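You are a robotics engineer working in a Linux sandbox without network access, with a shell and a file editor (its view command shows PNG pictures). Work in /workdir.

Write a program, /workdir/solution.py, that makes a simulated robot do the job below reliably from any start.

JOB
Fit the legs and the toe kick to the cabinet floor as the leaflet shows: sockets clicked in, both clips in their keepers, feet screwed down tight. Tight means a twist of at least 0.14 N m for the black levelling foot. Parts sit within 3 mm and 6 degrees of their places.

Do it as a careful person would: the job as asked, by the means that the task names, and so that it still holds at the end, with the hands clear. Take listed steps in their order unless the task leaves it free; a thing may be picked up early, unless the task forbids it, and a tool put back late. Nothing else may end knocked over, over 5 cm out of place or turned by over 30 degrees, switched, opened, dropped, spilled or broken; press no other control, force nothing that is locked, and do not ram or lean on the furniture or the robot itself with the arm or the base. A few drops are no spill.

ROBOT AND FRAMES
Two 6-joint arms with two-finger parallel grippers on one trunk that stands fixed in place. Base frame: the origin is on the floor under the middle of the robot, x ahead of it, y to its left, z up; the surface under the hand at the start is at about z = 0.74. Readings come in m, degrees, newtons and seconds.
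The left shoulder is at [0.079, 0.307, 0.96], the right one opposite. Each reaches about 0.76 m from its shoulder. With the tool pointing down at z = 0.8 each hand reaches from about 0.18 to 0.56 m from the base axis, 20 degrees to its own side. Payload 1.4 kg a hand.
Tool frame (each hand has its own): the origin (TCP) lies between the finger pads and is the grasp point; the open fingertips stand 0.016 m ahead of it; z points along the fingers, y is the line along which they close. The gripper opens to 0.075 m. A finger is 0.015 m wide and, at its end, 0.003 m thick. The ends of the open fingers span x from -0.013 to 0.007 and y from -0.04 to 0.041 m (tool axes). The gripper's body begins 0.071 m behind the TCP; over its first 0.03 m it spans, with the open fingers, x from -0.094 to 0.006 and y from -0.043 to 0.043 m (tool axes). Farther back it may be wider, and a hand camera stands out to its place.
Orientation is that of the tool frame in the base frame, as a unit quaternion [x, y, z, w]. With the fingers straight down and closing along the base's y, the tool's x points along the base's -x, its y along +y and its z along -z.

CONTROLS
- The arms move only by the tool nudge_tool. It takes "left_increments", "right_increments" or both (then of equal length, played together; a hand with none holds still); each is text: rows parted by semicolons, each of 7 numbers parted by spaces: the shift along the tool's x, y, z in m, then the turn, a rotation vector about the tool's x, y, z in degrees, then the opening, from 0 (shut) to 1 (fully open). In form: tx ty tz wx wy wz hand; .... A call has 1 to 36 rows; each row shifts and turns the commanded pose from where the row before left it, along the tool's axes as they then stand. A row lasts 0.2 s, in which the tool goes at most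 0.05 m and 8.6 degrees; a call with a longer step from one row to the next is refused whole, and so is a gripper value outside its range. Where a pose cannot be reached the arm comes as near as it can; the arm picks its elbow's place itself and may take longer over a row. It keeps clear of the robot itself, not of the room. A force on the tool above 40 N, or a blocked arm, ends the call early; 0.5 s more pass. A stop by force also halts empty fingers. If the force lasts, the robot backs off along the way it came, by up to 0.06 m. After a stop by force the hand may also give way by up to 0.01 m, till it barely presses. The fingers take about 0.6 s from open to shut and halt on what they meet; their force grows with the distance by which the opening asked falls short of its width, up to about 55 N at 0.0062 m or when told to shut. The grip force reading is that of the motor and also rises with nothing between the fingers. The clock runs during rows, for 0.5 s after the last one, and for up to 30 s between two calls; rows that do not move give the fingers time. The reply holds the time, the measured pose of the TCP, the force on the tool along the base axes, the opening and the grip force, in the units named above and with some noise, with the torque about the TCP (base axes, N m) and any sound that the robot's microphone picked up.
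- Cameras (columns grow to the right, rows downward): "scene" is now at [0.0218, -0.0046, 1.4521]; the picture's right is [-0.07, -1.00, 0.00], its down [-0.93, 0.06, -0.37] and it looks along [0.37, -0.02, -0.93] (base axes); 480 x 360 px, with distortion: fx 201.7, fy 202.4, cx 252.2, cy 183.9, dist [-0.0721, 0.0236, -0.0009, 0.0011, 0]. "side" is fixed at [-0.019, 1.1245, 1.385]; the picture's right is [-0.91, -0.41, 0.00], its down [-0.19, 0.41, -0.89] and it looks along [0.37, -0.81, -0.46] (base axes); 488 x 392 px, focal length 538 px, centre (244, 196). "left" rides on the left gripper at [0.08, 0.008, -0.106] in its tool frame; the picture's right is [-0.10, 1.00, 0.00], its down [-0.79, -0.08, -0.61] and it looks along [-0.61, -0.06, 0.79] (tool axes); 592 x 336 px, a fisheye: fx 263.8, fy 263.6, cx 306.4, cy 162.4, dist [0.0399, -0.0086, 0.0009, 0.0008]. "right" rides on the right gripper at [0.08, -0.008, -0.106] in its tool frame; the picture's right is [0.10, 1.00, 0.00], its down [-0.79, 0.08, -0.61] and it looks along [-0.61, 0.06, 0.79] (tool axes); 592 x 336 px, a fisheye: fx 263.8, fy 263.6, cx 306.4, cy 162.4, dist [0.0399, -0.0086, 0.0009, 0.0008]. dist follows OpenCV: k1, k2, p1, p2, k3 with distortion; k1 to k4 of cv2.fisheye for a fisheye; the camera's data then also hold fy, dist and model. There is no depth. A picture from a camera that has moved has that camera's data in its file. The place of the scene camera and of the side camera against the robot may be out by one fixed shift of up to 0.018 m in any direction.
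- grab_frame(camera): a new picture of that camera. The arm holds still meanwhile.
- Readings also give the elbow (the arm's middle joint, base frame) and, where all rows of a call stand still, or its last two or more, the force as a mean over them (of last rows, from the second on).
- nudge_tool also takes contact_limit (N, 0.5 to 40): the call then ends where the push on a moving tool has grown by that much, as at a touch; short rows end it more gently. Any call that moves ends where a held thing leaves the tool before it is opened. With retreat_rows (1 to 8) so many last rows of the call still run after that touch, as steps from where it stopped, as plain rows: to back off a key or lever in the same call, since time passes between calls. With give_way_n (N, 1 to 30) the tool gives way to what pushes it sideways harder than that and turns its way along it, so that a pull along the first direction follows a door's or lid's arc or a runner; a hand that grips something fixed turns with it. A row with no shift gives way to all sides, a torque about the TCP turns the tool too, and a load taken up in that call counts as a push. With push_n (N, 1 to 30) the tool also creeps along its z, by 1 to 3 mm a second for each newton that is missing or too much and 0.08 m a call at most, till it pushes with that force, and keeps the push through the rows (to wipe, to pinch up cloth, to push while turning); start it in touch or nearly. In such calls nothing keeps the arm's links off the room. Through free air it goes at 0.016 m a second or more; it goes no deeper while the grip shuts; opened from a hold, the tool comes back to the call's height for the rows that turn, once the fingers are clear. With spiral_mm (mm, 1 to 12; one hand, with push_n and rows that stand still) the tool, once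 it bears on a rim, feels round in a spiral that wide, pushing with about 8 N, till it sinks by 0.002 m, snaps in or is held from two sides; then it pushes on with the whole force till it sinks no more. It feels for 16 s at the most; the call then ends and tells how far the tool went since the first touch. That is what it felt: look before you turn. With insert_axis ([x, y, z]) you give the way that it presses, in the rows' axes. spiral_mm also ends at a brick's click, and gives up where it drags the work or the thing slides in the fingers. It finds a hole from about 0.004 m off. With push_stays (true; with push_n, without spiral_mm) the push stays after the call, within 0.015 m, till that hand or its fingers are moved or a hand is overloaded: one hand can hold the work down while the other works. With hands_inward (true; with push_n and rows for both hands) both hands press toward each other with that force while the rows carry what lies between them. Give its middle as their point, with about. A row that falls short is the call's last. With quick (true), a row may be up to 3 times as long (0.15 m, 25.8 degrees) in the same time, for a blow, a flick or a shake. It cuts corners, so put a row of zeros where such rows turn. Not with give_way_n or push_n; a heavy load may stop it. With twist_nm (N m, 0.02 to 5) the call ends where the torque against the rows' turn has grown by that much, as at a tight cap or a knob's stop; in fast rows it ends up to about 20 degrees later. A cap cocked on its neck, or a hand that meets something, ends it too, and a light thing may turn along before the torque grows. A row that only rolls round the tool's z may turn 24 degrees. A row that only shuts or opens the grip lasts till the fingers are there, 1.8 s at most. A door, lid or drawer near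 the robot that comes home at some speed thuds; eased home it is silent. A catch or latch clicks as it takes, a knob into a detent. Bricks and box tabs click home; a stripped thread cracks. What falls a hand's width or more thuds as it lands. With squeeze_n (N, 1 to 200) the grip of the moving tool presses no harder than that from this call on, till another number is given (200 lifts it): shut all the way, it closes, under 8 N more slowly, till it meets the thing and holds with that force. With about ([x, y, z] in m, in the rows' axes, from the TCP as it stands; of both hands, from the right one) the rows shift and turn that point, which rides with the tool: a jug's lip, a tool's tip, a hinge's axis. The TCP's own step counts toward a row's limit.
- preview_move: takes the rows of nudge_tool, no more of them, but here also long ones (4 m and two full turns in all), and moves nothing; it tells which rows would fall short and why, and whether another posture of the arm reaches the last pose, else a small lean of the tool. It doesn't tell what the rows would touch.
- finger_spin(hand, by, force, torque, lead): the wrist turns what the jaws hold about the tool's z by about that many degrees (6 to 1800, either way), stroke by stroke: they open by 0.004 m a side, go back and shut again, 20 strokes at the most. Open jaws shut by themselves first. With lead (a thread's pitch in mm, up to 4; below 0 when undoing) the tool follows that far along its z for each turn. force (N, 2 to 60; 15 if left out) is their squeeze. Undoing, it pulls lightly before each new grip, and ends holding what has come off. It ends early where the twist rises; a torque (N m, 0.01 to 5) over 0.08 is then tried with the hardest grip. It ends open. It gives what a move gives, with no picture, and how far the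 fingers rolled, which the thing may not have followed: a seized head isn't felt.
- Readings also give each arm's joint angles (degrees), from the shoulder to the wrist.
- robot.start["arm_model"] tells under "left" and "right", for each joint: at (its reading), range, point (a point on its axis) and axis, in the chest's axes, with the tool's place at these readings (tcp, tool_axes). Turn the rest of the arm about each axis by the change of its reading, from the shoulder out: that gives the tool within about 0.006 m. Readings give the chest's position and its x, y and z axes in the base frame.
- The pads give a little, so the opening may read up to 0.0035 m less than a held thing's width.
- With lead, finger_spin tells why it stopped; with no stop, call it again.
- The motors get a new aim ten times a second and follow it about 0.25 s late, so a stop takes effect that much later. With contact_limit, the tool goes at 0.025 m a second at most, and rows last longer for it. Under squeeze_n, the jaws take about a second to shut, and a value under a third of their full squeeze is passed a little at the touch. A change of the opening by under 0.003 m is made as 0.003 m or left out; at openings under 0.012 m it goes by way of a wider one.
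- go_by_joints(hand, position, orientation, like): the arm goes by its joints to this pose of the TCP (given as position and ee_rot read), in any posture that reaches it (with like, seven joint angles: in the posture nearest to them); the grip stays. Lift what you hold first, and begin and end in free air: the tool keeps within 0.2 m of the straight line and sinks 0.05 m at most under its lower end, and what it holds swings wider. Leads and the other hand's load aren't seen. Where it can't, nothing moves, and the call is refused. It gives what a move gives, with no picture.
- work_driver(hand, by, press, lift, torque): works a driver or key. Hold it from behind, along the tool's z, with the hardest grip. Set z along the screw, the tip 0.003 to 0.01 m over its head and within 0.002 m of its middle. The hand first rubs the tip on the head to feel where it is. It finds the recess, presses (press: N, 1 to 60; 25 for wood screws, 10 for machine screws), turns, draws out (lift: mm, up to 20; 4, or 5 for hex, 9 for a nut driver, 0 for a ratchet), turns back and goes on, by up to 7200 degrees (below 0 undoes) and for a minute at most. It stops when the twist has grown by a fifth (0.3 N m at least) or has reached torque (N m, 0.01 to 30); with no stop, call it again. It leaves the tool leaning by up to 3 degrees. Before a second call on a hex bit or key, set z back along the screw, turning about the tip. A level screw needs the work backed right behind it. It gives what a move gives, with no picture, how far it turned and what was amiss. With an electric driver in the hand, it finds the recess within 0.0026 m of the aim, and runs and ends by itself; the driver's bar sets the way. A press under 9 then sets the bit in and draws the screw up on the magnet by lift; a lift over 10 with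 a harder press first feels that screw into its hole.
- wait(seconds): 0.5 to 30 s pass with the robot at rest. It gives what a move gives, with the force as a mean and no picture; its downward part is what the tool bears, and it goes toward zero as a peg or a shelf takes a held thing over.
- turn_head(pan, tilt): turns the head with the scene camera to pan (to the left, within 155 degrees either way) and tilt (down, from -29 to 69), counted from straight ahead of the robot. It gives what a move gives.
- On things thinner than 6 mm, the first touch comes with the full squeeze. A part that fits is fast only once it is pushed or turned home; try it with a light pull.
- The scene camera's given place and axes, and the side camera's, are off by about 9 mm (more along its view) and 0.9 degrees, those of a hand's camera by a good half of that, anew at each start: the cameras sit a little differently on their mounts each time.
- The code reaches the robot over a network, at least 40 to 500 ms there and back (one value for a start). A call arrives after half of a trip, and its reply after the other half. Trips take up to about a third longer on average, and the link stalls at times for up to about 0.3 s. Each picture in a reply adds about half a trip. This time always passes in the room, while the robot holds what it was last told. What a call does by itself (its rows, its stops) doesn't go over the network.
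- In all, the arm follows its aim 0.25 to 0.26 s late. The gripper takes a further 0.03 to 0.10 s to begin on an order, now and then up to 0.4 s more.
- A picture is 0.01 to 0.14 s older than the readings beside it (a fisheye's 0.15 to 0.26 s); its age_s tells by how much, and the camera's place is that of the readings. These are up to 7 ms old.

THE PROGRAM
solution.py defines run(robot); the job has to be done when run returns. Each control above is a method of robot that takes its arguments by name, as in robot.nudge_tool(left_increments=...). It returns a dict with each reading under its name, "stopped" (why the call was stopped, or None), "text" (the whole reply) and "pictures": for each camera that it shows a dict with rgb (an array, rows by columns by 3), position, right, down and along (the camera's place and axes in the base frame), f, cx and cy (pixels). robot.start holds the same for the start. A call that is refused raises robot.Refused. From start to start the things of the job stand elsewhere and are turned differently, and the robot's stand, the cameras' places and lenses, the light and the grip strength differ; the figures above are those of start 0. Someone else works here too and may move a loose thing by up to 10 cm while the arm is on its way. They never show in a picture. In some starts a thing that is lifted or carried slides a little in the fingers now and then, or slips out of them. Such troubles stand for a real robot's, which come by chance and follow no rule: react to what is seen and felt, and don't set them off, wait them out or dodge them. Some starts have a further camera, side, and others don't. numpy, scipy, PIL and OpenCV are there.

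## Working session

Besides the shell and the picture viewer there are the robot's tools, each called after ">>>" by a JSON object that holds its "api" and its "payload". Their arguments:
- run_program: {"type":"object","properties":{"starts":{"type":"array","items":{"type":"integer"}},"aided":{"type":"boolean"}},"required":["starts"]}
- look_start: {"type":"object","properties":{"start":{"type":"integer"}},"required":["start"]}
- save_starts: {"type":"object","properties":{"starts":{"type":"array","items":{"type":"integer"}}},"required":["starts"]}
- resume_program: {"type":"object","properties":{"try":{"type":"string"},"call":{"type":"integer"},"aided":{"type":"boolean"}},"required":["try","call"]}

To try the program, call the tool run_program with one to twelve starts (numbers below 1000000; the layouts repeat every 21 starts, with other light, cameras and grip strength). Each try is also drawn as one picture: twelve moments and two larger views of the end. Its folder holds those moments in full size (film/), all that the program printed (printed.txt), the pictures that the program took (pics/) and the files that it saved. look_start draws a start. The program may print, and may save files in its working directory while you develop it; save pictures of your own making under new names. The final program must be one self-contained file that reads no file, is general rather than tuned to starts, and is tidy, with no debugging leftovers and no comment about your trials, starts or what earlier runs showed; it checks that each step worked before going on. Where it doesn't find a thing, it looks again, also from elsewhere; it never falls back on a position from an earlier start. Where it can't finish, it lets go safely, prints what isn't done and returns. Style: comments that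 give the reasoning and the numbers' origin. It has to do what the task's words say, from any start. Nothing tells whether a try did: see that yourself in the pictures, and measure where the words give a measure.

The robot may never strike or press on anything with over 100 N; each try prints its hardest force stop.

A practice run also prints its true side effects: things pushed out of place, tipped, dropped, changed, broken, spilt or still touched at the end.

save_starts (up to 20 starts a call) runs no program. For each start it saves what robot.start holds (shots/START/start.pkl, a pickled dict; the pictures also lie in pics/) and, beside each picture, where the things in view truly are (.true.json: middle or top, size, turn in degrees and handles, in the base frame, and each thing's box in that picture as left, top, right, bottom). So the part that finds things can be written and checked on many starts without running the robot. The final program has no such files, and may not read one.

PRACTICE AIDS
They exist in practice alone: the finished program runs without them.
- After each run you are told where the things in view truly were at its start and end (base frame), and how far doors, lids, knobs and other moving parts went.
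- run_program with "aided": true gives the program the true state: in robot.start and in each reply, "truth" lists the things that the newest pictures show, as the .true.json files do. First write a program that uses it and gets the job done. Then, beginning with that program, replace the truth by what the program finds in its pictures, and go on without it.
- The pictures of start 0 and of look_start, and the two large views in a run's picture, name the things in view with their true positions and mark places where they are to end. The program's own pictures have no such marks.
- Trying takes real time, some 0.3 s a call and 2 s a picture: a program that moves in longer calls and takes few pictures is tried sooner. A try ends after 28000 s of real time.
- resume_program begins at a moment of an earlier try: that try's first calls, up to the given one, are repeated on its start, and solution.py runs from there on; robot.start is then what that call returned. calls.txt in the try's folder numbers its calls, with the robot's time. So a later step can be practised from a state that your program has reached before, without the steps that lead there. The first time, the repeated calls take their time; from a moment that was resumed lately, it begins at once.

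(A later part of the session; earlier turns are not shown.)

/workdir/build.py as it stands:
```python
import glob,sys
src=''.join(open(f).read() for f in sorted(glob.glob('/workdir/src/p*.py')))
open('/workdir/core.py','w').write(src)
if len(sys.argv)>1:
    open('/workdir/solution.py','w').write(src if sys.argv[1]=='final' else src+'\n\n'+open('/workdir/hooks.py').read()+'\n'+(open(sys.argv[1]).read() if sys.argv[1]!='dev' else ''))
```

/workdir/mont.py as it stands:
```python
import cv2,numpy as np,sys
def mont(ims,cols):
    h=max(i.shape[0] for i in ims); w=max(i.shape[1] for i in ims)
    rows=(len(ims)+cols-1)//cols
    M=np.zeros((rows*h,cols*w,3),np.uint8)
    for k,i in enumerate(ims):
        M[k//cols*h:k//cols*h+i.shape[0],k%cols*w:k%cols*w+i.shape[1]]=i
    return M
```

```bash
cd /workdir && sed -n 1,119p src/p5_world.py; sed -n 246,290p src/p5_world.py; sed -n 360,575p src/p5_world.py
```

```text
# ------------------------------------------------------------------------------- calibration

class Calibration:
    """A Kalman filter over all that is off: for each arm its base, its joints' fixed errors,
    their errors that come and go with the posture, and the camera's mount; the head camera's
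    mount; and the panel's pose. It also stands for the panel as the holder of fitted parts."""

    SIZE = 60
    FIXED = {"left": slice(0, 6), "right": slice(24, 30)}
    PASSING = {"left": slice(6, 12), "right": slice(30, 36)}
    BASE = {"left": slice(12, 18), "right": slice(36, 42)}
    MOUNT = {"left": slice(18, 24), "right": slice(42, 48), "scene": slice(48, 54)}
    PLACE = slice(54, 60)
    # Degrees. The task gives 2 to 6 at the fingertips; nearly all of it sits in the wrist.
    FIXED_SPREAD = np.array([0.5, 0.6, 0.6, 3, 3, 3])
    PASSING_SPREAD = np.array([0.07, 0.1, 0.1, 0.18, 0.18, 0.18])

    def __init__(self):
        self.x, self.P, self.panel = np.zeros(self.SIZE), np.zeros((self.SIZE,) * 2), None
        self.last_joints = {}
        for name in SIDES:
            self.restart(self.FIXED[name], np.diag(self.FIXED_SPREAD ** 2))
            self.restart(self.PASSING[name], np.diag(self.PASSING_SPREAD ** 2))
            self.restart(self.BASE[name], spread((12, 4, 4), (0.4, 0.5, 0.2)))
            self.restart(self.MOUNT[name], spread((3, 3, 6), 0.4))
        self.restart(self.MOUNT["scene"], spread((9, 9, 14), 0.9))

    def restart(self, part, cov):
        self.x[part] = self.P[part] = self.P[:, part] = 0
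        self.P[part, part] = cov

    def set_panel(self, X):
        self.panel = X
        self.restart(self.PLACE, spread((20, 20, 1), (0.1, 0.1, 3)))

    def loosen_panel(self, millimetres, degrees):
        self.P[self.PLACE, self.PLACE] += spread((millimetres, millimetres, 0), (0, 0, degrees))

    @property
    def pose(self):
        return self.panel @ twist(self.x[self.PLACE])

    def offsets(self, name, x=None):
        x = self.x if x is None else x
        return x[self.FIXED[name]] + x[self.PASSING[name]]

    def base(self, name, x=None):
        at = shoulder(SIDES[name])
        return shift(at) @ twist((self.x if x is None else x)[self.BASE[name]]) @ shift(-at)

    def correction(self, name, q, x=None):
        """What turns a pose as read into the true one."""
        read, true = tool_at(SIDES[name], [q, q + self.offsets(name, x)])
        return self.base(name, x) @ true @ inverse(read)

    def mounted(self, view, x=None):
        return view.given @ twist((self.x if x is None else x)[self.MOUNT[view.name]])

    def camera(self, view, x=None):
        if view.name not in SIDES:
            return self.mounted(view, x)
        return self.correction(view.name, view.joints, x) @ self.mounted(view, x)

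    def panel_in(self, view, x):
        return inverse(self.camera(view, x)) @ self.panel @ twist(x[self.PLACE])

    def base_in(self, view, x):
        return inverse(self.camera(view, x))

    def tool_in(self, view, x=None):
        return inverse(self.mounted(view, x)) @ view.tool

    def moved(self, name, q):
        """The passing errors are forgotten over some 30 degrees of travel."""
        keep = np.exp(-0.02 - norm(q - self.last_joints.get(name, q)) / 30)
        part = self.PASSING[name]
        self.last_joints[name] = q
        self.x[part] *= keep
        self.P[part] *= keep
        self.P[:, part] *= keep
        self.P[part, part] += (1 - keep ** 2) * np.diag(self.PASSING_SPREAD ** 2)

    def linear(self, predict, view, x):
        X, H = predict(view, x), np.zeros((6, self.SIZE))
        parts = [table[view.name] for table in (self.FIXED, self.PASSING, self.BASE, self.MOUNT)
                 if view.name in table]
        for k in np.r_[(*parts, self.PLACE)]:
            D = inverse(X) @ predict(view, x + 1e-6 * np.eye(self.SIZE)[k])
            H[:, k] = D[[0, 1, 2, 2, 0, 1], [3, 3, 3, 1, 2, 0]] / 1e-6
        return X, H

    def expect(self, predict, view):
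        """The pose in the camera that predict gives, and its covariance."""
        X, H = self.linear(predict, view, self.x)
        return X, H @ self.P @ H.T

    def learn(self, predict, view, fit):
        # Neighbouring edge points share their errors, hence half the information and a floor.
        noise = np.linalg.inv(fit.info / 2 + np.eye(6)) + spread_in(spread(0.15, 0.04), fit.X)
        X, cov = self.expect(predict, view)
        miss = untwist(inverse(X) @ fit.X)
        if view.name in SIDES and miss @ np.linalg.solve(cov + noise, miss) > 20:
            # A surprise: under load or at full stretch the joints give way by up to a degree.
            part = self.PASSING[view.name]
            self.P[part, part] += np.diag((5 * self.PASSING_SPREAD) ** 2)
        x = self.x
        for _ in range(3):
            X, H = self.linear(predict, view, x)
            gain = self.P @ H.T @ np.linalg.inv(H @ self.P @ H.T + noise)
            before, x = x, self.x + gain @ (untwist(inverse(X) @ fit.X) + H @ (x - self.x))
            if np.abs(H @ (x - before)).max() < 0.005:
                break
        rest = np.eye(self.SIZE) - gain @ H
        self.x, self.P = x, rest @ self.P @ rest.T + gain @ noise @ gain.T
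        view.pose = self.camera(view)


        if view.name in SIDES:
            tool = self.calibration.tool_in(view)
            posed.append((HOUSING, tool))
            posed += [(FINGERS[s], tool @ shift([0, s * view.width / 2, 0])) for s in FINGERS]
        return [(shape, X) for shape, X in posed if carry(X, shape.middle)[2] > -shape.radius]

    # -- calibrating

    def see_fingers(self, view):
        """The fingers' place in the picture tells how the camera sits on its mount."""
        X, cov = self.calibration.expect(self.calibration.tool_in, view)
        fit = best_fit(view, finger_pair(view.width), X, cov + spread(0.3, 0.1), [(HOUSING, X)], 10)
        if fit.quality > 0.45:
            self.calibration.learn(self.calibration.tool_in, view, fit)

    def see_platform(self, view):
        """The robot's own platform tells how the head camera sits."""
        X, cov = self.calibration.expect(self.calibration.base_in, view)
        fit = max((Fit(view, PLATFORM, X, 1.5 * cov, seed=seed) for seed in range(8)), key=lambda f: f.score)
        if fit.quality > 0.5:
            # The arms hide its ends, so the fit says little of its place along the front edge.
            fit.info = np.linalg.inv(np.linalg.inv(fit.info + np.eye(6)) + spread((0, 25, 0), 0))
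            self.calibration.learn(self.calibration.base_in, view, fit)

    def fit_panel(self, view, slack):
        """Sockets that have clicked in count as part of the panel: they hide its holes, and they
        show well where its edges are hidden."""
        sockets = [t for t in self.things if t.kind is SOCKETS and t.done]
        X, cov = self.calibration.expect(self.calibration.panel_in, view)
        cov = 1.5 * cov + spread((slack[0], slack[0], 0.3), (0.05, 0.05, slack[1])) + spread_in(spread(2, 0.3), X)
        return best_fit(view, panel_with(sockets), X, cov, self.bodies(view, [PANEL, *sockets]), 5, enough=0.55)

    def see_panel(self, view):
        """Calibrate on the panel, allowing for a shove if it is not where it was.
        None if too little of it can show in this picture."""
        for slack in ((0.3, 0.05), (4, 1.5)):
            fit = self.fit_panel(view, slack)
            if fit.outline.weight.sum() < 40:
                return None
            if fit.quality > 0.45 and fit.score > 0.4:
                if slack[0] > 1:
                    self.calibration.loosen_panel(*slack)
                self.calibration.learn(self.calibration.panel_in, view, fit)
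                return True
        return False
    def see(self, view, thing, *slacks, least=0.42, changes=()):
        """Measure a thing near its known pose. True if the picture bears it out. A wider slack
        is tried unless a narrower one has fitted plainly, and has to fit distinctly better."""
        guess, best = inverse(view.pose) @ thing.pose, None
        held = thing.holder in self.arms.values()
        # The glossy board, and a part in the hand's shade, take on the colours around them.
        colour = 0.3 if thing.kind is BOARDS or held else 0.6
        for slack in slacks:
            fit = best_fit(view, thing.kind.shape, guess, thing.cov + slack, self.bodies(view, [thing]), 3)
            if fit.score > least and fit.support > 15 and fit.colours()[0] > colour:
                best, least = fit, fit.score + (0.13 if held else 0.05)
                if fit.score > 0.68:
                    break
        if best is None:
            return False
        # Most close views show neither end of the board, and a fitted leg cannot turn.
        if thing.kind is not BOARDS and thing.holder is not self.calibration:
            changes = thing.kind.subtle
        best = best.scanned(changes)
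        X = best.X.copy()
        if thing.kind in (SOCKETS, LEGS, CLIPS):
            # From near by, their bevelled edges make these seem 1.3 mm farther off than they are.
            X[:3, 3] -= 0.0013 * unit(carry(X, thing.kind.shape.middle))
        thing.put(view.pose @ X)
        thing.cov, thing.seen_from, thing.seen_in = best.narrowed(), norm(X[:3, 3]), view.number
        return True

    def see_standing(self, view, thing, changes=()):
        """Measure a thing that is known to stand upright on the table or the panel. A view that
        shows little must not undo a better one, so it is first taken not to have moved."""
        X = thing.pose
        thing.put(shift([*X[:2, 3], self.support(X[:3, 3])]) @ rot(2, thing.heading))
        thing.cov[2:5] = thing.cov[:, 2:5] = 0
        return self.see(view, thing, spread((0.1, 1, 0.5), (0.15, 0.15, 0.3)), spread((6, 6, 0.5), (0.15, 0.15, 3)),
                        least=0.48, changes=changes)

    def unhidden(self, eye, thing, bodies):
        """Which of a thing's points these bodies leave in sight of an eye."""
        points = carry(inverse(eye) @ thing.pose, thing.kind.points)
        return cast([(shape, inverse(eye) @ X) for shape, X in bodies], unit(points))[0] > norm(points) - 0.003

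    def in_view(self, view, thing):
        """The share of a thing that nothing known hides and that lies inside the picture."""
        points = carry(inverse(view.pose) @ thing.pose, thing.kind.points)
        bodies = [(shape, view.pose @ X) for shape, X in self.bodies(view, [thing])]
        return (self.unhidden(view.pose, thing, bodies) & view.inside(view.pixels(points)) & (points[:, 2] > 0)).mean()

    def has_left(self, view, thing):
        """Whether a thing's place is in plain view and lacks its colour."""
        mask = view.silhouette(thing.kind.shape, inverse(view.pose) @ thing.pose) > 0
        return self.in_view(view, thing) > 0.6 and view.likeness(thing.kind.shape)[mask].mean() < 0.45

    def resting_slack(self, thing, millimetres, degrees):
        """Doubt about a resting thing: mostly in its place and heading."""
        return spread_in(spread((millimetres, millimetres, 1.5), (1, 1, degrees)),
                         inverse(upright(thing.pose)))

    def review(self, view, wanted=None, near=0.42):
        """Measure again the loose things in plain view, and a wanted one even if it is partly
        hidden; forget those that are not there, and find those that are missing."""
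        doubted = []
        for thing in sorted(self.loose(), key=lambda t: norm(t.middle - view.pose[:3, 3])):
            distance = norm(thing.middle - view.pose[:3, 3])
            shown = self.in_view(view, thing) if distance < near else 0
            if thing.kind is BOARDS:
                if shown > 0.2:
                    thing.doubts = 0 if self.see_standing(view, thing) else thing.doubts + (thing is wanted)
                if thing.doubts > 1:
                    self.things.remove(thing)
            # Kind and rest are decided anew whenever the camera has come much nearer.
            elif shown > (0.4 if thing is wanted else 0.8) and (
                    distance < 0.7 * thing.seen_from
                    or not self.see(view, thing, self.resting_slack(thing, 2.5, 3), least=0.5)
                    or self.sunk(thing.kind, thing.pose) > 0.007):
                self.things.remove(thing)
                doubted.append(thing)
        self.find(view, SMALL_KINDS, near)
        # Against the leaflet or the panel a part is hard to find afresh. It is kept if it still
        # fits, and for two more looks if at least its colour is still there.
        for thing in doubted:
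            if all(norm(other.middle - thing.middle) > 0.035 for other in self.loose()):
                fits = self.see(view, thing, self.resting_slack(thing, 5, 8), least=0.55)
                thing.doubts = 0 if fits else thing.doubts + 1
                if fits or (thing.doubts < 3 and not self.has_left(view, thing)):
                    self.things.append(thing)
        for thing in self.loose():
            if thing.seen_in == view.number:
                self.ground(view, thing)

    def ground(self, view, thing):
        """Correct a thing's measured pose by how it has to rest."""
        # A leg, foot or clip that seems nearly upright is so exactly, as nothing could prop it.
        if thing.kind in (LEGS, FEET, CLIPS) and tilt(thing.pose) < 9:
            middle = thing.kind.shape.middle
            thing.put(shift(thing.middle) @ rot(2, thing.heading) @ shift(-middle))
        # If it seems sunk, either the distance or the camera's height is off: half each.
        sight = view.pose[:3, 3] - thing.middle
        thing.put(shift(self.sunk(thing.kind, thing.pose) * (sight / sight[2] + UP) / 2) @ thing.pose)

    def find(self, view, kinds, near):
        """Explain the blobs of these kinds' colours that no known thing accounts for."""
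        uv = np.dstack(np.meshgrid(*(np.arange(1.5, n, 4) for n in view.size)))
        free = ~view.cover(self.bodies(view, [] if kinds == (BOARDS,) else [PANEL]), 2)

        def over_mat(height):
            ground = view.on_level(uv, TABLE + height)
            within = self.mat[cells(ground)] & view.inside(uv, 0) & (norm(ground - view.pose[:3, 3]) < near + 0.15)
            return np.kron(within, np.ones((4, 4), bool)) & free

        # A part stands on the mat, but its top may show against the leaflet.
        tried = ~over_mat(0.015)
        allowed = ~tried | over_mat(0.05)
        likeness = np.max([view.likeness(k.shape) for k in kinds], 0)
        for _ in range(24):
            mask = cv2.morphologyEx(np.uint8((likeness > 0.5) & allowed & ~tried), cv2.MORPH_OPEN,
                                    disc(3 if view.fisheye else 1))
            blob = largest(mask)
            if not blob.any():
                return
            centre = np.argwhere(blob).mean(0)[::-1]
            reach = norm(view.on_level(centre, TABLE + 0.02) - view.pose[:3, 3])
            # The smallest part, a clip on its side, shows some 900 square mm.
            small = blob.sum() * (reach / view.focal[0]) ** 2 < 4e-4
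            thing = None if small or reach > near else self.explain(view, blob, allowed, kinds)
            if thing is None:
                tried |= blob
                continue
            thing.seen_in = view.number
            self.add(thing)
            allowed &= ~view.cover([(thing.kind.shape, inverse(view.pose) @ thing.pose)], 2)
            self.ground(view, thing)
            if kinds == (BOARDS,):
                return

    def add(self, thing):
        """Two things cannot share a place; one that only the head has seen may be some way off."""
        for old in self.loose():
            if norm(old.middle - thing.middle) < (0.06 if old.seen_from > 0.6 > thing.seen_from
                                                  and old.kind is thing.kind else 0.025):
                self.things.remove(old)
        self.things.append(thing)

    def guesses(self, view, blob, allowed, kinds, propped=False):
        """The kinds and resting poses whose silhouettes best cover a blob, or a part of it."""
        x, y, w, h = cv2.boundingRect(np.uint8(blob))
        centre, to_camera = np.argwhere(blob).mean(0)[::-1], inverse(view.pose)
        support, guesses = self.support(view.on_level(centre, TABLE + 0.03)), []
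        # What seems to be on the panel may hang down over its edge.
        for kind, floor in itertools.product(kinds, {support, TABLE} if propped else [support]):
            shape, likeness = kind.shape, view.likeness(kind.shape)
            if (likeness[blob] > 0.7).mean() < 0.15:
                continue
            pixels = view.focal[0] / norm(view.on_level(centre, floor + 0.04) - view.pose[:3, 3])
            half = int(1.25 * shape.radius * pixels) + 2
            votes = np.pad((2 * likeness - 1) * allowed, half).astype(np.float32)
            window, matches = votes[y:y + h + 2 * half, x:x + w + 2 * half], []
            for R, unusual in kind.poses(3 if kind is BOARDS else 24 if propped else 15, propped):
                middle = carry(R, shape.middle)

                def pose_at(uv):
                    return shift(view.on_level(uv, floor + middle[2]) - middle) @ R

                template = view.silhouette(shape, to_camera @ pose_at(centre), centre - half, (2 * half + 1,) * 2)
                match = cv2.matchTemplate(window, np.float32(template), cv2.TM_CCORR)
                _, most, _, at = cv2.minMaxLoc(match)
                matches.append((most / blob.sum() - unusual, unusual, pose_at(np.add(at, (x, y)) * 1.0)))
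            # Two for each way to rest, lest one with many headings crowd out the others.
            chosen = []
            for value, unusual, X in sorted(matches, key=lambda m: -m[0]):
                if len(chosen) < 6 + 2 * propped and sum(abs(tilt(X) - tilt(Y)) < 1 for Y in chosen) < 2 + propped \
                        and all(min(gap(X @ S, Y)[1] for S in kind.alike) > 22 for Y in chosen):
                    chosen.append(X)
                    guesses.append((value, unusual, kind, X))
        return [guess[1:] for guess in sorted(guesses, key=lambda guess: -guess[0])[:18 if propped else 9]]

    def explain(self, view, blob, allowed, kinds):
        """The part that best explains a blob, if any does."""
        others = self.bodies(view)

        def fitted(kind, X, millimetres, degrees, farther=0.0):
            slack = spread_in(spread(millimetres, degrees), inverse(shift(kind.shape.middle) @ upright(X)))
            sight = farther * unit(kind.shape.middle - carry(inverse(X), view.pose[:3, 3]))
            slack[:3, :3] += np.outer(sight, sight)
            return Fit(view, kind.shape, inverse(view.pose) @ X, slack, others, 3)

        def rated(kind, fit, unusual, least):
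            (share, shown, shading), mask = fit.colours(), view.silhouette(kind.shape, fit.X)
            # The board's glossy face may mirror the mat, but then its long edges are plain.
            sound = fit.score > 0.55 and share > 0.5 and shown > 0.4 if kind is BOARDS else \
                fit.score > least and share > 0.7 and shown > 0.55 and allowed[mask > 0].mean() > 0.4
            if not sound or fit.support <= 10 + 15 * view.fisheye:
                return []
            covered = ((2 * view.likeness(kind.shape) - 1) * mask * allowed).sum() / blob.sum()
            # A hand camera tells a distance within a twentieth, so the part may seem sunk by that much.
            sunk = view.fisheye * self.sunk(kind, view.pose @ fit.X) / (0.05 * norm(fit.X[:3, 3]))
            return [(0.7 * covered + fit.score + 0.5 * share + 0.3 * shading - unusual - sunk ** 2, kind, fit)]

        found = []
        for unusual, kind, X in self.guesses(view, blob, allowed, kinds):
            found += rated(kind, fitted(kind, X, (3, 3, 4), (2, 2, 2 if kind is BOARDS else 7)), unusual, 0.42)
        # A part that has fallen may be propped up on some edge.
        wanted = [kind for kind in self.missing() if kind in kinds and kind is not BOARDS]
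        if view.fisheye and all(fit.score < 0.6 for _, _, fit in found):
            for unusual, kind, X in self.guesses(view, blob, allowed, wanted, propped=True):
                rough = fitted(kind, X, 3, 9, 0.012)
                if rough.score > 0.3:
                    found += rated(kind, fitted(kind, view.pose @ rough.X, 2, 4, 0.006), unusual, 0.58)
        if not found:
            return None
        _, kind, fit = max(found, key=lambda entry: entry[0])
        fit = fit.scanned(kind.subtle)
        return Thing(kind, view.pose @ fit.X, fit.narrowed(), norm(fit.X[:3, 3]))
```

```bash
cd /workdir && python3 build.py final && python3 -m py_compile solution.py && wc -l solution.py && grep -n -i "open(\|pickle\|truth\b\|debug\|todo\|log(" solution.py | grep -v "np.log" | head; cp solution.py tmp/final_078.py
```

```text
2823 solution.py
1633:        # The robot keeps clear of its platform by its own readings, which differ from the truth.
```

>>> {"api": "run_program", "payload": {"starts": [226,227,228,229,230,231,232,233], "aided": false}}

```text
start 226: the program ran to its end; ended at 2393 s after 1038 calls; force stops 0; side effects: none; picture: runs/078_start226/film.png
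truly, at the start (base frame, m): cabinet floor panel middle [0.462, -0.073, 0.749], turned -85.0 degrees; grey cabinet leg middle [0.366, 0.399, 0.779], turned 158.0 degrees; grey cabinet leg middle [0.306, 0.393, 0.779], turned -170.0 degrees; grey cabinet leg middle [0.265, -0.397, 0.779], turned -120.0 degrees; grey cabinet leg middle [0.341, -0.466, 0.779], turned -137.0 degrees; blue toe kick clip middle [0.651, 0.279, 0.75], turned -124.0 degrees; blue toe kick clip middle [0.442, -0.477, 0.75], turned -47.0 degrees; brown toe kick board middle [0.275, 0.079, 0.782], turned -84.0 degrees; black leg socket middle [0.342, -0.395, 0.756], turned -178.0 degrees; black levelling foot middle [0.454, 0.456, 0.755], turned -144.0 degrees; black leg socket middle [0.263, -0.242, 0.756], turned -74.0 degrees; black levelling foot middle [0.357, 0.256, 0.755], turned 10.0 degrees; black leg socket middle [0.559, -0.526, 0.756], turned 69.0 degrees; black levelling foot middle [0.564, 0.228, 0.755], turned 79.0 degrees; black leg socket middle [0.739, -0.431, 0.756], turned 51.0 degrees; black levelling foot middle [0.655, 0.373, 0.755], turned -60.0 degrees
truly, at the end (base frame, m): cabinet floor panel middle [0.462, -0.073, 0.749], turned -85.0 degrees; grey cabinet leg middle [0.407, 0.053, 0.803], turned 94.0 degrees; grey cabinet leg middle [0.532, 0.063, 0.803], turned -176.0 degrees; grey cabinet leg middle [0.427, -0.206, 0.803], turned -86.0 degrees; grey cabinet leg middle [0.552, -0.196, 0.803], turned -85.0 degrees; blue toe kick clip middle [0.396, 0.052, 0.79], turned -85.0 degrees; blue toe kick clip middle [0.417, -0.207, 0.79], turned -85.0 degrees; brown toe kick board middle [0.369, -0.082, 0.8], turned -85.0 degrees; black leg socket middle [0.552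, -0.196, 0.764], turned -86.0 degrees; black levelling foot middle [0.532, 0.063, 0.843], turned 162.0 degrees; black leg socket middle [0.532, 0.063, 0.764], turned -86.0 degrees; black levelling foot middle [0.552, -0.196, 0.843], turned 75.0 degrees; black leg socket middle [0.428, -0.206, 0.764], turned 94.0 degrees; black levelling foot middle [0.407, 0.053, 0.843], turned 84.0 degrees; black leg socket middle [0.407, 0.053, 0.764], turned 94.0 degrees; black levelling foot middle [0.427, -0.206, 0.843], turned 110.0 degrees

start 227: the program ran to its end; ended at 1864 s after 921 calls; force stops 0; side effects: none; picture: runs/078_start227/film.png
truly, at the start (base frame, m): cabinet floor panel middle [0.41, 0.09, 0.749], turned -90.0 degrees; grey cabinet leg middle [0.236, 0.587, 0.779], turned 38.0 degrees; grey cabinet leg middle [0.572, 0.215, 0.779], turned -115.0 degrees; grey cabinet leg middle [0.414, -0.376, 0.779], turned 52.0 degrees; grey cabinet leg middle [0.502, -0.37, 0.779], turned 119.0 degrees; blue toe kick clip middle [0.501, 0.351, 0.75], turned 89.0 degrees; blue toe kick clip middle [0.672, -0.252, 0.75], turned -11.0 degrees; brown toe kick board middle [0.244, 0.056, 0.782], turned 93.0 degrees; black leg socket middle [0.325, -0.396, 0.756], turned 66.0 degrees; black levelling foot middle [0.321, 0.572, 0.755], turned 126.0 degrees; black leg socket middle [0.218, -0.211, 0.756], turned 46.0 degrees; black levelling foot middle [0.399, 0.352, 0.755], turned 126.0 degrees; black leg socket middle [0.573, -0.064, 0.756], turned -94.0 degrees; black levelling foot middle [0.681, 0.36, 0.755], turned -6.0 degrees; black leg socket middle [0.549, -0.26, 0.756], turned 57.0 degrees; black levelling foot middle [0.602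, 0.408, 0.755], turned 64.0 degrees
truly, at the end (base frame, m): cabinet floor panel middle [0.41, 0.09, 0.749], turned -90.0 degrees; grey cabinet leg middle [0.49, 0.22, 0.803], turned 1.0 degrees; grey cabinet leg middle [0.365, 0.22, 0.803], turned 179.0 degrees; grey cabinet leg middle [0.49, -0.04, 0.803], turned 88.0 degrees; grey cabinet leg middle [0.365, -0.04, 0.803], turned 180.0 degrees; blue toe kick clip middle [0.354, -0.04, 0.79], turned -90.0 degrees; blue toe kick clip middle [0.354, 0.22, 0.79], turned -90.0 degrees; brown toe kick board middle [0.316, 0.091, 0.8], turned -90.0 degrees; black leg socket middle [0.49, -0.04, 0.764], turned 90.0 degrees; black levelling foot middle [0.49, -0.04, 0.843], turned 18.0 degrees; black leg socket middle [0.365, -0.04, 0.764], turned 90.0 degrees; black levelling foot middle [0.49, 0.22, 0.843], turned 142.0 degrees; black leg socket middle [0.49, 0.22, 0.764], turned 90.0 degrees; black levelling foot middle [0.365, 0.22, 0.843], turned -80.0 degrees; black leg socket middle [0.365, 0.22, 0.764], turned -90.0 degrees; black levelling foot middle [0.365, -0.04, 0.843], turned 4.0 degrees

start 228: the program ran to its end; ended at 1008 s after 498 calls; force stops 2, the hardest at 40 N; side effects: none; picture: runs/078_start228/film.png
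truly, at the start (base frame, m): cabinet floor panel middle [0.41, 0.04, 0.749], turned -90.0 degrees; grey cabinet leg middle [0.196, 0.421, 0.779], turned -167.0 degrees; grey cabinet leg middle [0.674, 0.411, 0.779], turned -47.0 degrees; grey cabinet leg middle [0.365, -0.298, 0.779], turned 169.0 degrees; grey cabinet leg middle [0.24, -0.173, 0.779], turned -56.0 degrees; blue toe kick clip middle [0.456, 0.356, 0.75], turned 139.0 degrees; blue toe kick clip middle [0.709, -0.275, 0.75], turned -18.0 degrees; brown toe kick board middle [0.188, 0.118, 0.782], turned -88.0 degrees; black leg socket middle [0.211, -0.245, 0.756], turned -21.0 degrees; black levelling foot middle [0.562, 0.518, 0.755], turned -169.0 degrees; black leg socket middle [0.592, -0.073, 0.756], turned -82.0 degrees; black levelling foot middle [0.269, 0.299, 0.755], turned -104.0 degrees; black leg socket middle [0.259, -0.419, 0.756], turned -39.0 degrees; black levelling foot middle [0.225, 0.505, 0.755], turned 146.0 degrees; black leg socket middle [0.534, -0.448, 0.756], turned -52.0 degrees; black levelling foot middle [0.629, 0.288, 0.755], turned -67.0 degrees
truly, at the end (base frame, m): cabinet floor panel middle [0.41, 0.04, 0.749], turned -90.0 degrees; grey cabinet leg middle [0.365, 0.17, 0.803], turned 180.0 degrees; grey cabinet leg middle [0.365, -0.09, 0.803], turned -90.0 degrees; grey cabinet leg middle [0.49, -0.09, 0.803], turned 180.0 degrees; grey cabinet leg middle [0.49, 0.17, 0.803], turned 0.0 degrees; blue toe kick clip middle [0.355, -0.091, 0.79], turned -91.0 degrees; blue toe kick clip middle [0.71, -0.274, 0.75], turned -23.0 degrees; brown toe kick board middle [0.316, 0.039, 0.8], turned -90.0 degrees; black leg socket middle [0.365, -0.09, 0.764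], turned 90.0 degrees; black levelling foot middle [0.562, 0.518, 0.755], turned -169.0 degrees; black leg socket middle [0.49, 0.17, 0.764], turned 90.0 degrees; black levelling foot middle [0.269, 0.299, 0.755], turned -104.0 degrees; black leg socket middle [0.365, 0.17, 0.764], turned 89.0 degrees; black levelling foot middle [0.225, 0.505, 0.755], turned 146.0 degrees; black leg socket middle [0.49, -0.09, 0.764], turned -90.0 degrees; black levelling foot middle [0.629, 0.288, 0.755], turned -67.0 degrees
Setback: the right arm was stopped on its way: stopped in row 3 (right hand): the force on the tool passed its limit at 40 N (the readings are from after the stop); the commanded pose is now the measured one.
Setback: there is no way to put the clip aside.
Setback: there is no way to put the clip aside.
Setback: there is no way to put the clip aside.
Setback: there is no way to put the clip aside.
Setback: there is no way to put the clip aside.
Setback: there is no way to put the clip aside.
Setback: there is no way to put the clip aside.
Setback: there is no way to put the clip aside.
Setback: there is no way to put the clip aside.
Setback: there is no way to put the clip aside.
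Setback: there is no way to put the clip aside.
Not done: the clip at [-0.13  -0.045] m from the panel's middle.
Not done: the foot at [0.13 0.08] m from the panel's middle.
Not done: the foot at [-0.13  0.08] m from the panel's middle.
Not done: the foot at [ 0.13  -0.045] m from the panel's middle.
Not done: the foot at [-0.13  -0.045] m from the panel's middle.

start 229: the program ran to its end; ended at 2072 s after 966 calls; force stops 0; side effects: none; picture: runs/078_start229/film.png
truly, at the start (base frame, m): cabinet floor panel middle [0.414, -0.046, 0.749], turned -90.0 degrees; grey cabinet leg middle [0.442, 0.24, 0.779], turned -31.0 degrees; grey cabinet leg middle [0.655, 0.257, 0.779], turned 145.0 degrees; grey cabinet leg middle [0.408, -0.43, 0.779], turned -70.0 degrees; grey cabinet leg middle [0.3, -0.491, 0.779], turned -155.0 degrees; blue toe kick clip middle [0.578, 0.042, 0.75], turned -10.0 degrees; blue toe kick clip middle [0.518, -0.528, 0.75], turned 68.0 degrees; brown toe kick board middle [0.23, 0.058, 0.782], turned -91.0 degrees; black leg socket middle [0.253, -0.406, 0.756], turned 101.0 degrees; black levelling foot middle [0.193, 0.315, 0.755], turned 105.0 degrees; black leg socket middle [0.209, -0.204, 0.756], turned -45.0 degrees; black levelling foot middle [0.516, 0.222, 0.755], turned -78.0 degrees; black leg socket middle [0.624, -0.374, 0.756], turned 52.0 degrees; black levelling foot middle [0.606, 0.389, 0.755], turned -119.0 degrees; black leg socket middle [0.497, -0.411, 0.756], turned 141.0 degrees; black levelling foot middle [0.386, 0.41, 0.755], turned -64.0 degrees
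truly, at the end (base frame, m): cabinet floor panel middle [0.413, -0.047, 0.749], turned -90.0 degrees; grey cabinet leg middle [0.493, 0.083, 0.803], turned 0.0 degrees; grey cabinet leg middle [0.368, 0.083, 0.803], turned 88.0 degrees; grey cabinet leg middle [0.493, -0.176, 0.803], turned 0.0 degrees; grey cabinet leg middle [0.368, -0.177, 0.803], turned -92.0 degrees; blue toe kick clip middle [0.357, 0.083, 0.79], turned -91.0 degrees; blue toe kick clip middle [0.358, -0.177, 0.79], turned -92.0 degrees; brown toe kick board middle [0.319, -0.047, 0.8], turned -90.0 degrees; black leg socket middle [0.493, -0.177, 0.764], turned 90.0 degrees; black levelling foot middle [0.368, 0.083, 0.843], turned -17.0 degrees; black leg socket middle [0.368, 0.083, 0.764], turned 90.0 degrees; black levelling foot middle [0.493, -0.176, 0.843], turned -154.0 degrees; black leg socket middle [0.493, 0.083, 0.764], turned 89.0 degrees; black levelling foot middle [0.368, -0.177, 0.843], turned 165.0 degrees; black leg socket middle [0.368, -0.177, 0.764], turned 90.0 degrees; black levelling foot middle [0.493, 0.083, 0.843], turned 146.0 degrees

start 230: the program ran to its end; ended at 2284 s after 1087 calls; force stops 0; side effects: none; picture: runs/078_start230/film.png
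truly, at the start (base frame, m): cabinet floor panel middle [0.541, -0.022, 0.749], turned 92.0 degrees; grey cabinet leg middle [0.608, 0.3, 0.779], turned 86.0 degrees; grey cabinet leg middle [0.38, 0.072, 0.779], turned 17.0 degrees; grey cabinet leg middle [0.283, -0.195, 0.779], turned -81.0 degrees; grey cabinet leg middle [0.464, -0.384, 0.779], turned -31.0 degrees; blue toe kick clip middle [0.437, 0.237, 0.75], turned 117.0 degrees; blue toe kick clip middle [0.278, -0.354, 0.75], turned -67.0 degrees; brown toe kick board middle [0.302, 0.067, 0.782], turned -88.0 degrees; black leg socket middle [0.254, -0.442, 0.756], turned -70.0 degrees; black levelling foot middle [0.475, 0.441, 0.755], turned -5.0 degrees; black leg socket middle [0.594, -0.373, 0.756], turned -48.0 degrees; black levelling foot middle [0.348, 0.443, 0.755], turned 112.0 degrees; black leg socket middle [0.374, -0.209, 0.758], turned 96.0 degrees; black levelling foot middle [0.271, 0.308, 0.755], turned 103.0 degrees; black leg socket middle [0.521, -0.475, 0.756], turned 30.0 degrees; black levelling foot middle [0.615, 0.441, 0.755], turned 114.0 degrees
truly, at the end (base frame, m): cabinet floor panel middle [0.52, -0.023, 0.749], turned 91.0 degrees; grey cabinet leg middle [0.438, 0.106, 0.803], turned 90.0 degrees; grey cabinet leg middle [0.563, 0.108, 0.803], turned 1.0 degrees; grey cabinet leg middle [0.441, -0.153, 0.803], turned -89.0 degrees; grey cabinet leg middle [0.566, -0.152, 0.803], turned 1.0 degrees; blue toe kick clip middle [0.573, 0.108, 0.79], turned 91.0 degrees; blue toe kick clip middle [0.576, -0.152, 0.79], turned 91.0 degrees; brown toe kick board middle [0.611, -0.022, 0.8], turned 91.0 degrees; black leg socket middle [0.438, 0.106, 0.764], turned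 -90.0 degrees; black levelling foot middle [0.441, -0.153, 0.843], turned -111.0 degrees; black leg socket middle [0.563, 0.108, 0.764], turned -89.0 degrees; black levelling foot middle [0.563, 0.108, 0.843], turned 51.0 degrees; black leg socket middle [0.441, -0.154, 0.764], turned 91.0 degrees; black levelling foot middle [0.566, -0.152, 0.843], turned 119.0 degrees; black leg socket middle [0.566, -0.152, 0.764], turned 91.0 degrees; black levelling foot middle [0.438, 0.106, 0.843], turned 55.0 degrees

start 231: the program ran to its end; ended at 2738 s after 1387 calls; force stops 0; side effects: none; picture: runs/078_start231/film.png
truly, at the start (base frame, m): cabinet floor panel middle [0.513, -0.071, 0.749], turned -95.0 degrees; grey cabinet leg middle [0.465, 0.269, 0.779], turned -39.0 degrees; grey cabinet leg middle [0.299, 0.234, 0.779], turned -51.0 degrees; grey cabinet leg middle [0.421, -0.478, 0.779], turned -125.0 degrees; grey cabinet leg middle [0.5, -0.436, 0.779], turned -87.0 degrees; blue toe kick clip middle [0.622, 0.221, 0.75], turned 58.0 degrees; blue toe kick clip middle [0.68, -0.411, 0.75], turned 116.0 degrees; brown toe kick board middle [0.307, -0.008, 0.782], turned -93.0 degrees; black leg socket middle [0.352, -0.387, 0.756], turned -14.0 degrees; black levelling foot middle [0.396, 0.426, 0.755], turned -164.0 degrees; black leg socket middle [0.48, -0.335, 0.759], turned -90.0 degrees; black levelling foot middle [0.53, 0.19, 0.755], turned 26.0 degrees; black leg socket middle [0.52, -0.519, 0.756], turned -37.0 degrees; black levelling foot middle [0.507, 0.416, 0.755], turned 15.0 degrees; black leg socket middle [0.785, -0.345, 0.756], turned 161.0 degrees; black levelling foot middle [0.698, 0.061, 0.755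], turned 177.0 degrees
truly, at the end (base frame, m): cabinet floor panel middle [0.512, -0.071, 0.749], turned -95.0 degrees; grey cabinet leg middle [0.602, 0.053, 0.803], turned -96.0 degrees; grey cabinet leg middle [0.477, 0.062, 0.803], turned -4.0 degrees; grey cabinet leg middle [0.582, -0.207, 0.803], turned -96.0 degrees; grey cabinet leg middle [0.457, -0.197, 0.803], turned -94.0 degrees; blue toe kick clip middle [0.467, 0.063, 0.79], turned -93.0 degrees; blue toe kick clip middle [0.446, -0.197, 0.79], turned -93.0 degrees; brown toe kick board middle [0.418, -0.065, 0.8], turned -94.0 degrees; black leg socket middle [0.581, -0.207, 0.764], turned 85.0 degrees; black levelling foot middle [0.582, -0.207, 0.843], turned 85.0 degrees; black leg socket middle [0.602, 0.052, 0.764], turned 85.0 degrees; black levelling foot middle [0.602, 0.053, 0.843], turned 6.0 degrees; black leg socket middle [0.477, 0.062, 0.764], turned -95.0 degrees; black levelling foot middle [0.477, 0.062, 0.843], turned -33.0 degrees; black leg socket middle [0.457, -0.197, 0.764], turned 85.0 degrees; black levelling foot middle [0.457, -0.197, 0.843], turned -169.0 degrees

start 232: the program ran to its end; ended at 408 s after 190 calls; force stops 0; side effects: none; picture: runs/078_start232/film.png
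truly, at the start (base frame, m): cabinet floor panel middle [0.448, 0.055, 0.749], turned -86.0 degrees; grey cabinet leg middle [0.625, 0.315, 0.779], turned 93.0 degrees; grey cabinet leg middle [0.684, 0.356, 0.779], turned -36.0 degrees; grey cabinet leg middle [0.249, -0.212, 0.779], turned 28.0 degrees; grey cabinet leg middle [0.732, -0.266, 0.779], turned -26.0 degrees; blue toe kick clip middle [0.666, 0.449, 0.75], turned 136.0 degrees; blue toe kick clip middle [0.479, -0.377, 0.75], turned 39.0 degrees; brown toe kick board middle [0.255, 0.093, 0.782], turned -90.0 degrees; black leg socket middle [0.343, -0.361, 0.756], turned 103.0 degrees; black levelling foot middle [0.536, 0.352, 0.755], turned -11.0 degrees; black leg socket middle [0.536, -0.304, 0.756], turned 176.0 degrees; black levelling foot middle [0.364, 0.329, 0.755], turned 173.0 degrees; black leg socket middle [0.629, -0.11, 0.756], turned -97.0 degrees; black levelling foot middle [0.639, 0.06, 0.755], turned 21.0 degrees; black leg socket middle [0.663, -0.225, 0.756], turned 75.0 degrees; black levelling foot middle [0.417, 0.456, 0.757], turned -26.0 degrees
truly, at the end (base frame, m): cabinet floor panel middle [0.448, 0.055, 0.749], turned -86.0 degrees; grey cabinet leg middle [0.625, 0.315, 0.779], turned 93.0 degrees; grey cabinet leg middle [0.684, 0.356, 0.779], turned -36.0 degrees; grey cabinet leg middle [0.249, -0.212, 0.779], turned 28.0 degrees; grey cabinet leg middle [0.732, -0.266, 0.779], turned -26.0 degrees; blue toe kick clip middle [0.666, 0.449, 0.75], turned 136.0 degrees; blue toe kick clip middle [0.479, -0.377, 0.75], turned 39.0 degrees; brown toe kick board middle [0.255, 0.093, 0.782], turned -90.0 degrees; black leg socket middle [0.519, 0.19, 0.764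], turned 94.0 degrees; black levelling foot middle [0.536, 0.352, 0.755], turned -11.0 degrees; black leg socket middle [0.536, -0.07, 0.764], turned -86.0 degrees; black levelling foot middle [0.364, 0.329, 0.755], turned 173.0 degrees; black leg socket middle [0.629, -0.11, 0.756], turned -97.0 degrees; black levelling foot middle [0.639, 0.06, 0.755], turned 21.0 degrees; black leg socket middle [0.411, -0.078, 0.764], turned 94.0 degrees; black levelling foot middle [0.417, 0.456, 0.757], turned -26.0 degrees
Setback: no free way for the left hand.
Setback: no free way for the left hand.
Setback: no free way for the left hand.
Setback: no free way for the left hand.
Setback: no free way for the left hand.
Setback: no free way for the left hand.
Setback: no free way for the left hand.
Setback: no free way for the left hand.
Setback: no free way for the left hand.
Setback: no free way for the left hand.
Setback: no free way for the left hand.
Not done: the socket at [-0.13  -0.045] m from the panel's middle.
Not done: the leg at [0.13 0.08] m from the panel's middle.
Not done: the leg at [-0.13  0.08] m from the panel's middle.
Not done: the leg at [ 0.13  -0.045] m from the panel's middle.
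Not done: the leg at [-0.13  -0.045] m from the panel's middle.
Not done: the toe kick at [ 0.  -0.1] m from the panel's middle.
Not done: the clip at [ 0.13  -0.045] m from the panel's middle.
Not done: the clip at [-0.13  -0.045] m from the panel's middle.
Not done: the foot at [0.13 0.08] m from the panel's middle.
Not done: the foot at [-0.13  0.08] m from the panel's middle.
Not done: the foot at [ 0.13  -0.045] m from the panel's middle.
Not done: the foot at [-0.13  -0.045] m from the panel's middle.

start 233: the program ran to its end; ended at 2181 s after 1016 calls; force stops 0; side effects: none; picture: runs/078_start233/film.png
truly, at the start (base frame, m): cabinet floor panel middle [0.414, 0.094, 0.749], turned 90.0 degrees; grey cabinet leg middle [0.682, 0.429, 0.779], turned -175.0 degrees; grey cabinet leg middle [0.472, 0.36, 0.779], turned -69.0 degrees; grey cabinet leg middle [0.424, -0.32, 0.779], turned 102.0 degrees; grey cabinet leg middle [0.488, -0.42, 0.779], turned 33.0 degrees; blue toe kick clip middle [0.587, 0.375, 0.75], turned 59.0 degrees; blue toe kick clip middle [0.653, -0.342, 0.75], turned 116.0 degrees; brown toe kick board middle [0.217, 0.145, 0.782], turned -80.0 degrees; black leg socket middle [0.321, -0.304, 0.756], turned -179.0 degrees; black levelling foot middle [0.334, 0.355, 0.755], turned -46.0 degrees; black leg socket middle [0.227, -0.268, 0.756], turned 96.0 degrees; black levelling foot middle [0.419, 0.575, 0.755], turned -105.0 degrees; black leg socket middle [0.208, -0.102, 0.756], turned 68.0 degrees; black levelling foot middle [0.247, 0.508, 0.757], turned -140.0 degrees; black leg socket middle [0.584, -0.051, 0.756], turned -82.0 degrees; black levelling foot middle [0.372, 0.467, 0.76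], turned -162.0 degrees
truly, at the end (base frame, m): cabinet floor panel middle [0.414, 0.094, 0.749], turned 90.0 degrees; grey cabinet leg middle [0.334, 0.224, 0.803], turned 89.0 degrees; grey cabinet leg middle [0.459, 0.223, 0.803], turned -90.0 degrees; grey cabinet leg middle [0.334, -0.036, 0.803], turned -180.0 degrees; grey cabinet leg middle [0.459, -0.036, 0.803], turned 89.0 degrees; blue toe kick clip middle [0.47, 0.224, 0.79], turned 92.0 degrees; blue toe kick clip middle [0.47, -0.036, 0.79], turned 91.0 degrees; brown toe kick board middle [0.508, 0.095, 0.8], turned 90.0 degrees; black leg socket middle [0.459, -0.036, 0.764], turned -90.0 degrees; black levelling foot middle [0.334, 0.224, 0.843], turned -78.0 degrees; black leg socket middle [0.334, -0.036, 0.764], turned 90.0 degrees; black levelling foot middle [0.334, -0.036, 0.843], turned -179.0 degrees; black leg socket middle [0.334, 0.224, 0.764], turned 90.0 degrees; black levelling foot middle [0.459, -0.036, 0.843], turned 113.0 degrees; black leg socket middle [0.459, 0.224, 0.764], turned -90.0 degrees; black levelling foot middle [0.459, 0.223, 0.843], turned -161.0 degrees
Setback: no good view of a foot.
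```

View /workdir/runs/078_start232/film.png

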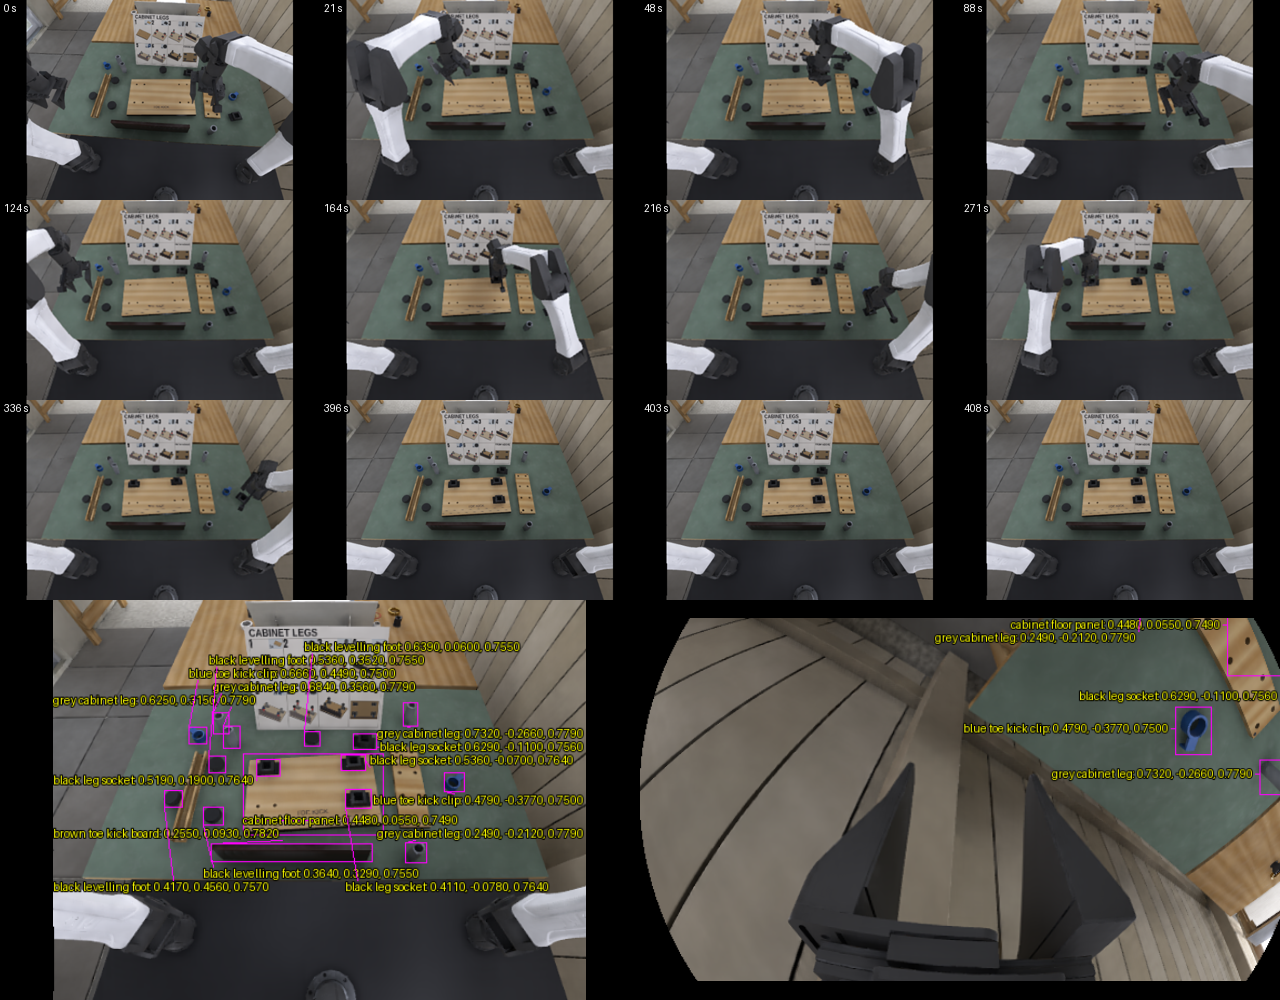

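```bash
cd /workdir; tail -42 runs/078_start232/calls.txt | tr '\n' ';'; echo; ls runs/078_start232/pics | grep png | tail -18 | tr '\n' ' '; echo; sed -n '455,500p' runs/078_start228/calls.txt | tr '\n' ';'; echo; ls runs/078_start228/pics | grep png | tail -22 | tr '\n' ' '; cat pm.py
```

```text
149 338.6 s nudge_tool;150 339.8 s wait;151 340.0 s grab_frame;152 343.6 s nudge_tool;153 344.8 s wait;154 344.9 s grab_frame;155 346.5 s nudge_tool;156 348.2 s nudge_tool;157 349.9 s nudge_tool;158 351.6 s nudge_tool;159 353.1 s nudge_tool;160 354.4 s nudge_tool;161 358.2 s nudge_tool;162 359.4 s wait;163 359.6 s grab_frame;164 361.8 s nudge_tool;165 363.5 s nudge_tool;166 364.7 s wait;167 364.9 s grab_frame;168 367.1 s nudge_tool;169 368.8 s nudge_tool;170 370.5 s nudge_tool;171 372.2 s nudge_tool;172 373.9 s nudge_tool;173 375.8 s nudge_tool;174 378.3 s nudge_tool;175 380.2 s nudge_tool;176 381.7 s nudge_tool;177 383.4 s nudge_tool;178 384.6 s wait;179 384.8 s grab_frame;180 391.4 s nudge_tool;181 392.0 s grab_frame;182 393.9 s grab_frame;183 395.6 s grab_frame;184 397.2 s grab_frame;185 399.2 s grab_frame;186 401.1 s grab_frame;187 402.8 s grab_frame;188 404.5 s grab_frame;189 406.3 s grab_frame;190 408.1 s grab_frame;
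160_right.png 163_right.png 173_right.png 183_right.png 186_right.png 196_right.png 200_right.png 213_right.png 215_scene.png 216_scene.png 217_scene.png 218_scene.png 219_scene.png 220_scene.png 221_scene.png 222_scene.png 223_scene.png 224_scene.png 
455 940.3 s grab_frame;456 943.5 s wait;457 943.6 s grab_frame;458 946.9 s wait;459 947.0 s grab_frame;460 950.2 s wait;461 950.3 s grab_frame;462 953.5 s wait;463 953.6 s grab_frame;464 956.9 s wait;465 957.0 s grab_frame;466 960.1 s wait;467 960.3 s grab_frame;468 963.5 s wait;469 963.6 s grab_frame;470 965.4 s nudge_tool;471 966.7 s nudge_tool;472 968.0 s nudge_tool;473 969.2 s nudge_tool;474 970.5 s nudge_tool;475 971.7 s nudge_tool;476 973.0 s nudge_tool;477 974.2 s nudge_tool;478 975.5 s nudge_tool;479 976.7 s nudge_tool;480 978.1 s nudge_tool;481 979.4 s nudge_tool;482 980.7 s nudge_tool;483 981.9 s nudge_tool;484 983.2 s nudge_tool;485 984.5 s nudge_tool;486 985.7 s nudge_tool;487 987.0 s nudge_tool;488 988.2 s nudge_tool;489 989.5 s nudge_tool;490 990.7 s nudge_tool;491 992.0 s nudge_tool;492 993.2 s nudge_tool;493 994.5 s nudge_tool;494 995.7 s nudge_tool;495 997.0 s nudge_tool;496 998.4 s nudge_tool;497 999.8 s nudge_tool;498 1007.7 s nudge_tool;
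430_left.png 435_left.png 445_left.png 448_left.png 451_left.png 461_left.png 466_left.png 479_left.png 483_left.png 486_left.png 490_right.png 500_right.png 502_right.png 504_right.png 506_right.png 508_right.png 510_right.png 512_right.png 514_right.png 516_right.png 518_right.png 520_right.png # montage of a run's own pictures: pm.py run name...
import sys,cv2,glob,os,numpy as np
from mont import mont
d=glob.glob(f'/workdir/runs/{sys.argv[1]}*')[0]; ims=[]; s=float(os.environ.get('S',1))
for n in sys.argv[2:]:
    f=glob.glob(f'{d}/pics/{int(n):03d}_*.png')[0]; im=cv2.imread(f)
    if 'scene' not in f and 'side' not in f: im=np.ascontiguousarray(im[::-1,::-1])
    im=cv2.resize((255*(im/255.)**0.7).astype('uint8'),None,fx=s,fy=s,interpolation=cv2.INTER_CUBIC); cv2.putText(im,os.path.basename(f),(4,16),0,0.55,(0,255,255),2); ims.append(im)
cv2.imwrite('/workdir/tmp/a.png',mont(ims,int(os.environ.get('C',2))))
```

```bash
cd /workdir && sed -n '415,456p' runs/078_start228/calls.txt | tr '\n' ';'; python3 pm.py 078_start228 490 500 502 520
```

```text
415 840.7 s nudge_tool;416 841.8 s wait;417 842.0 s grab_frame;418 844.9 s nudge_tool;419 846.5 s nudge_tool;420 848.2 s nudge_tool;421 855.6 s nudge_tool;422 857.1 s nudge_tool;423 859.3 s nudge_tool;424 860.6 s nudge_tool;425 862.9 s nudge_tool;426 864.3 s nudge_tool;427 866.0 s nudge_tool;428 871.6 s nudge_tool;429 874.2 s wait;430 874.4 s grab_frame;431 878.9 s nudge_tool;432 880.0 s wait;433 880.1 s grab_frame;434 890.7 s nudge_tool;435 891.8 s wait;436 892.0 s grab_frame;437 902.3 s nudge_tool;438 910.3 s nudge_tool;439 912.9 s wait;440 913.0 s grab_frame;441 916.7 s nudge_tool;442 918.8 s nudge_tool;443 920.4 s nudge_tool;444 922.1 s nudge_tool;445 923.7 s nudge_tool;446 925.2 s nudge_tool;447 926.9 s nudge_tool;448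 929.5 s wait;449 929.7 s grab_frame;450 933.5 s wait;451 933.6 s grab_frame;452 936.8 s wait;453 936.9 s grab_frame;454 940.1 s wait;455 940.3 s grab_frame;456 943.5 s wait;
```

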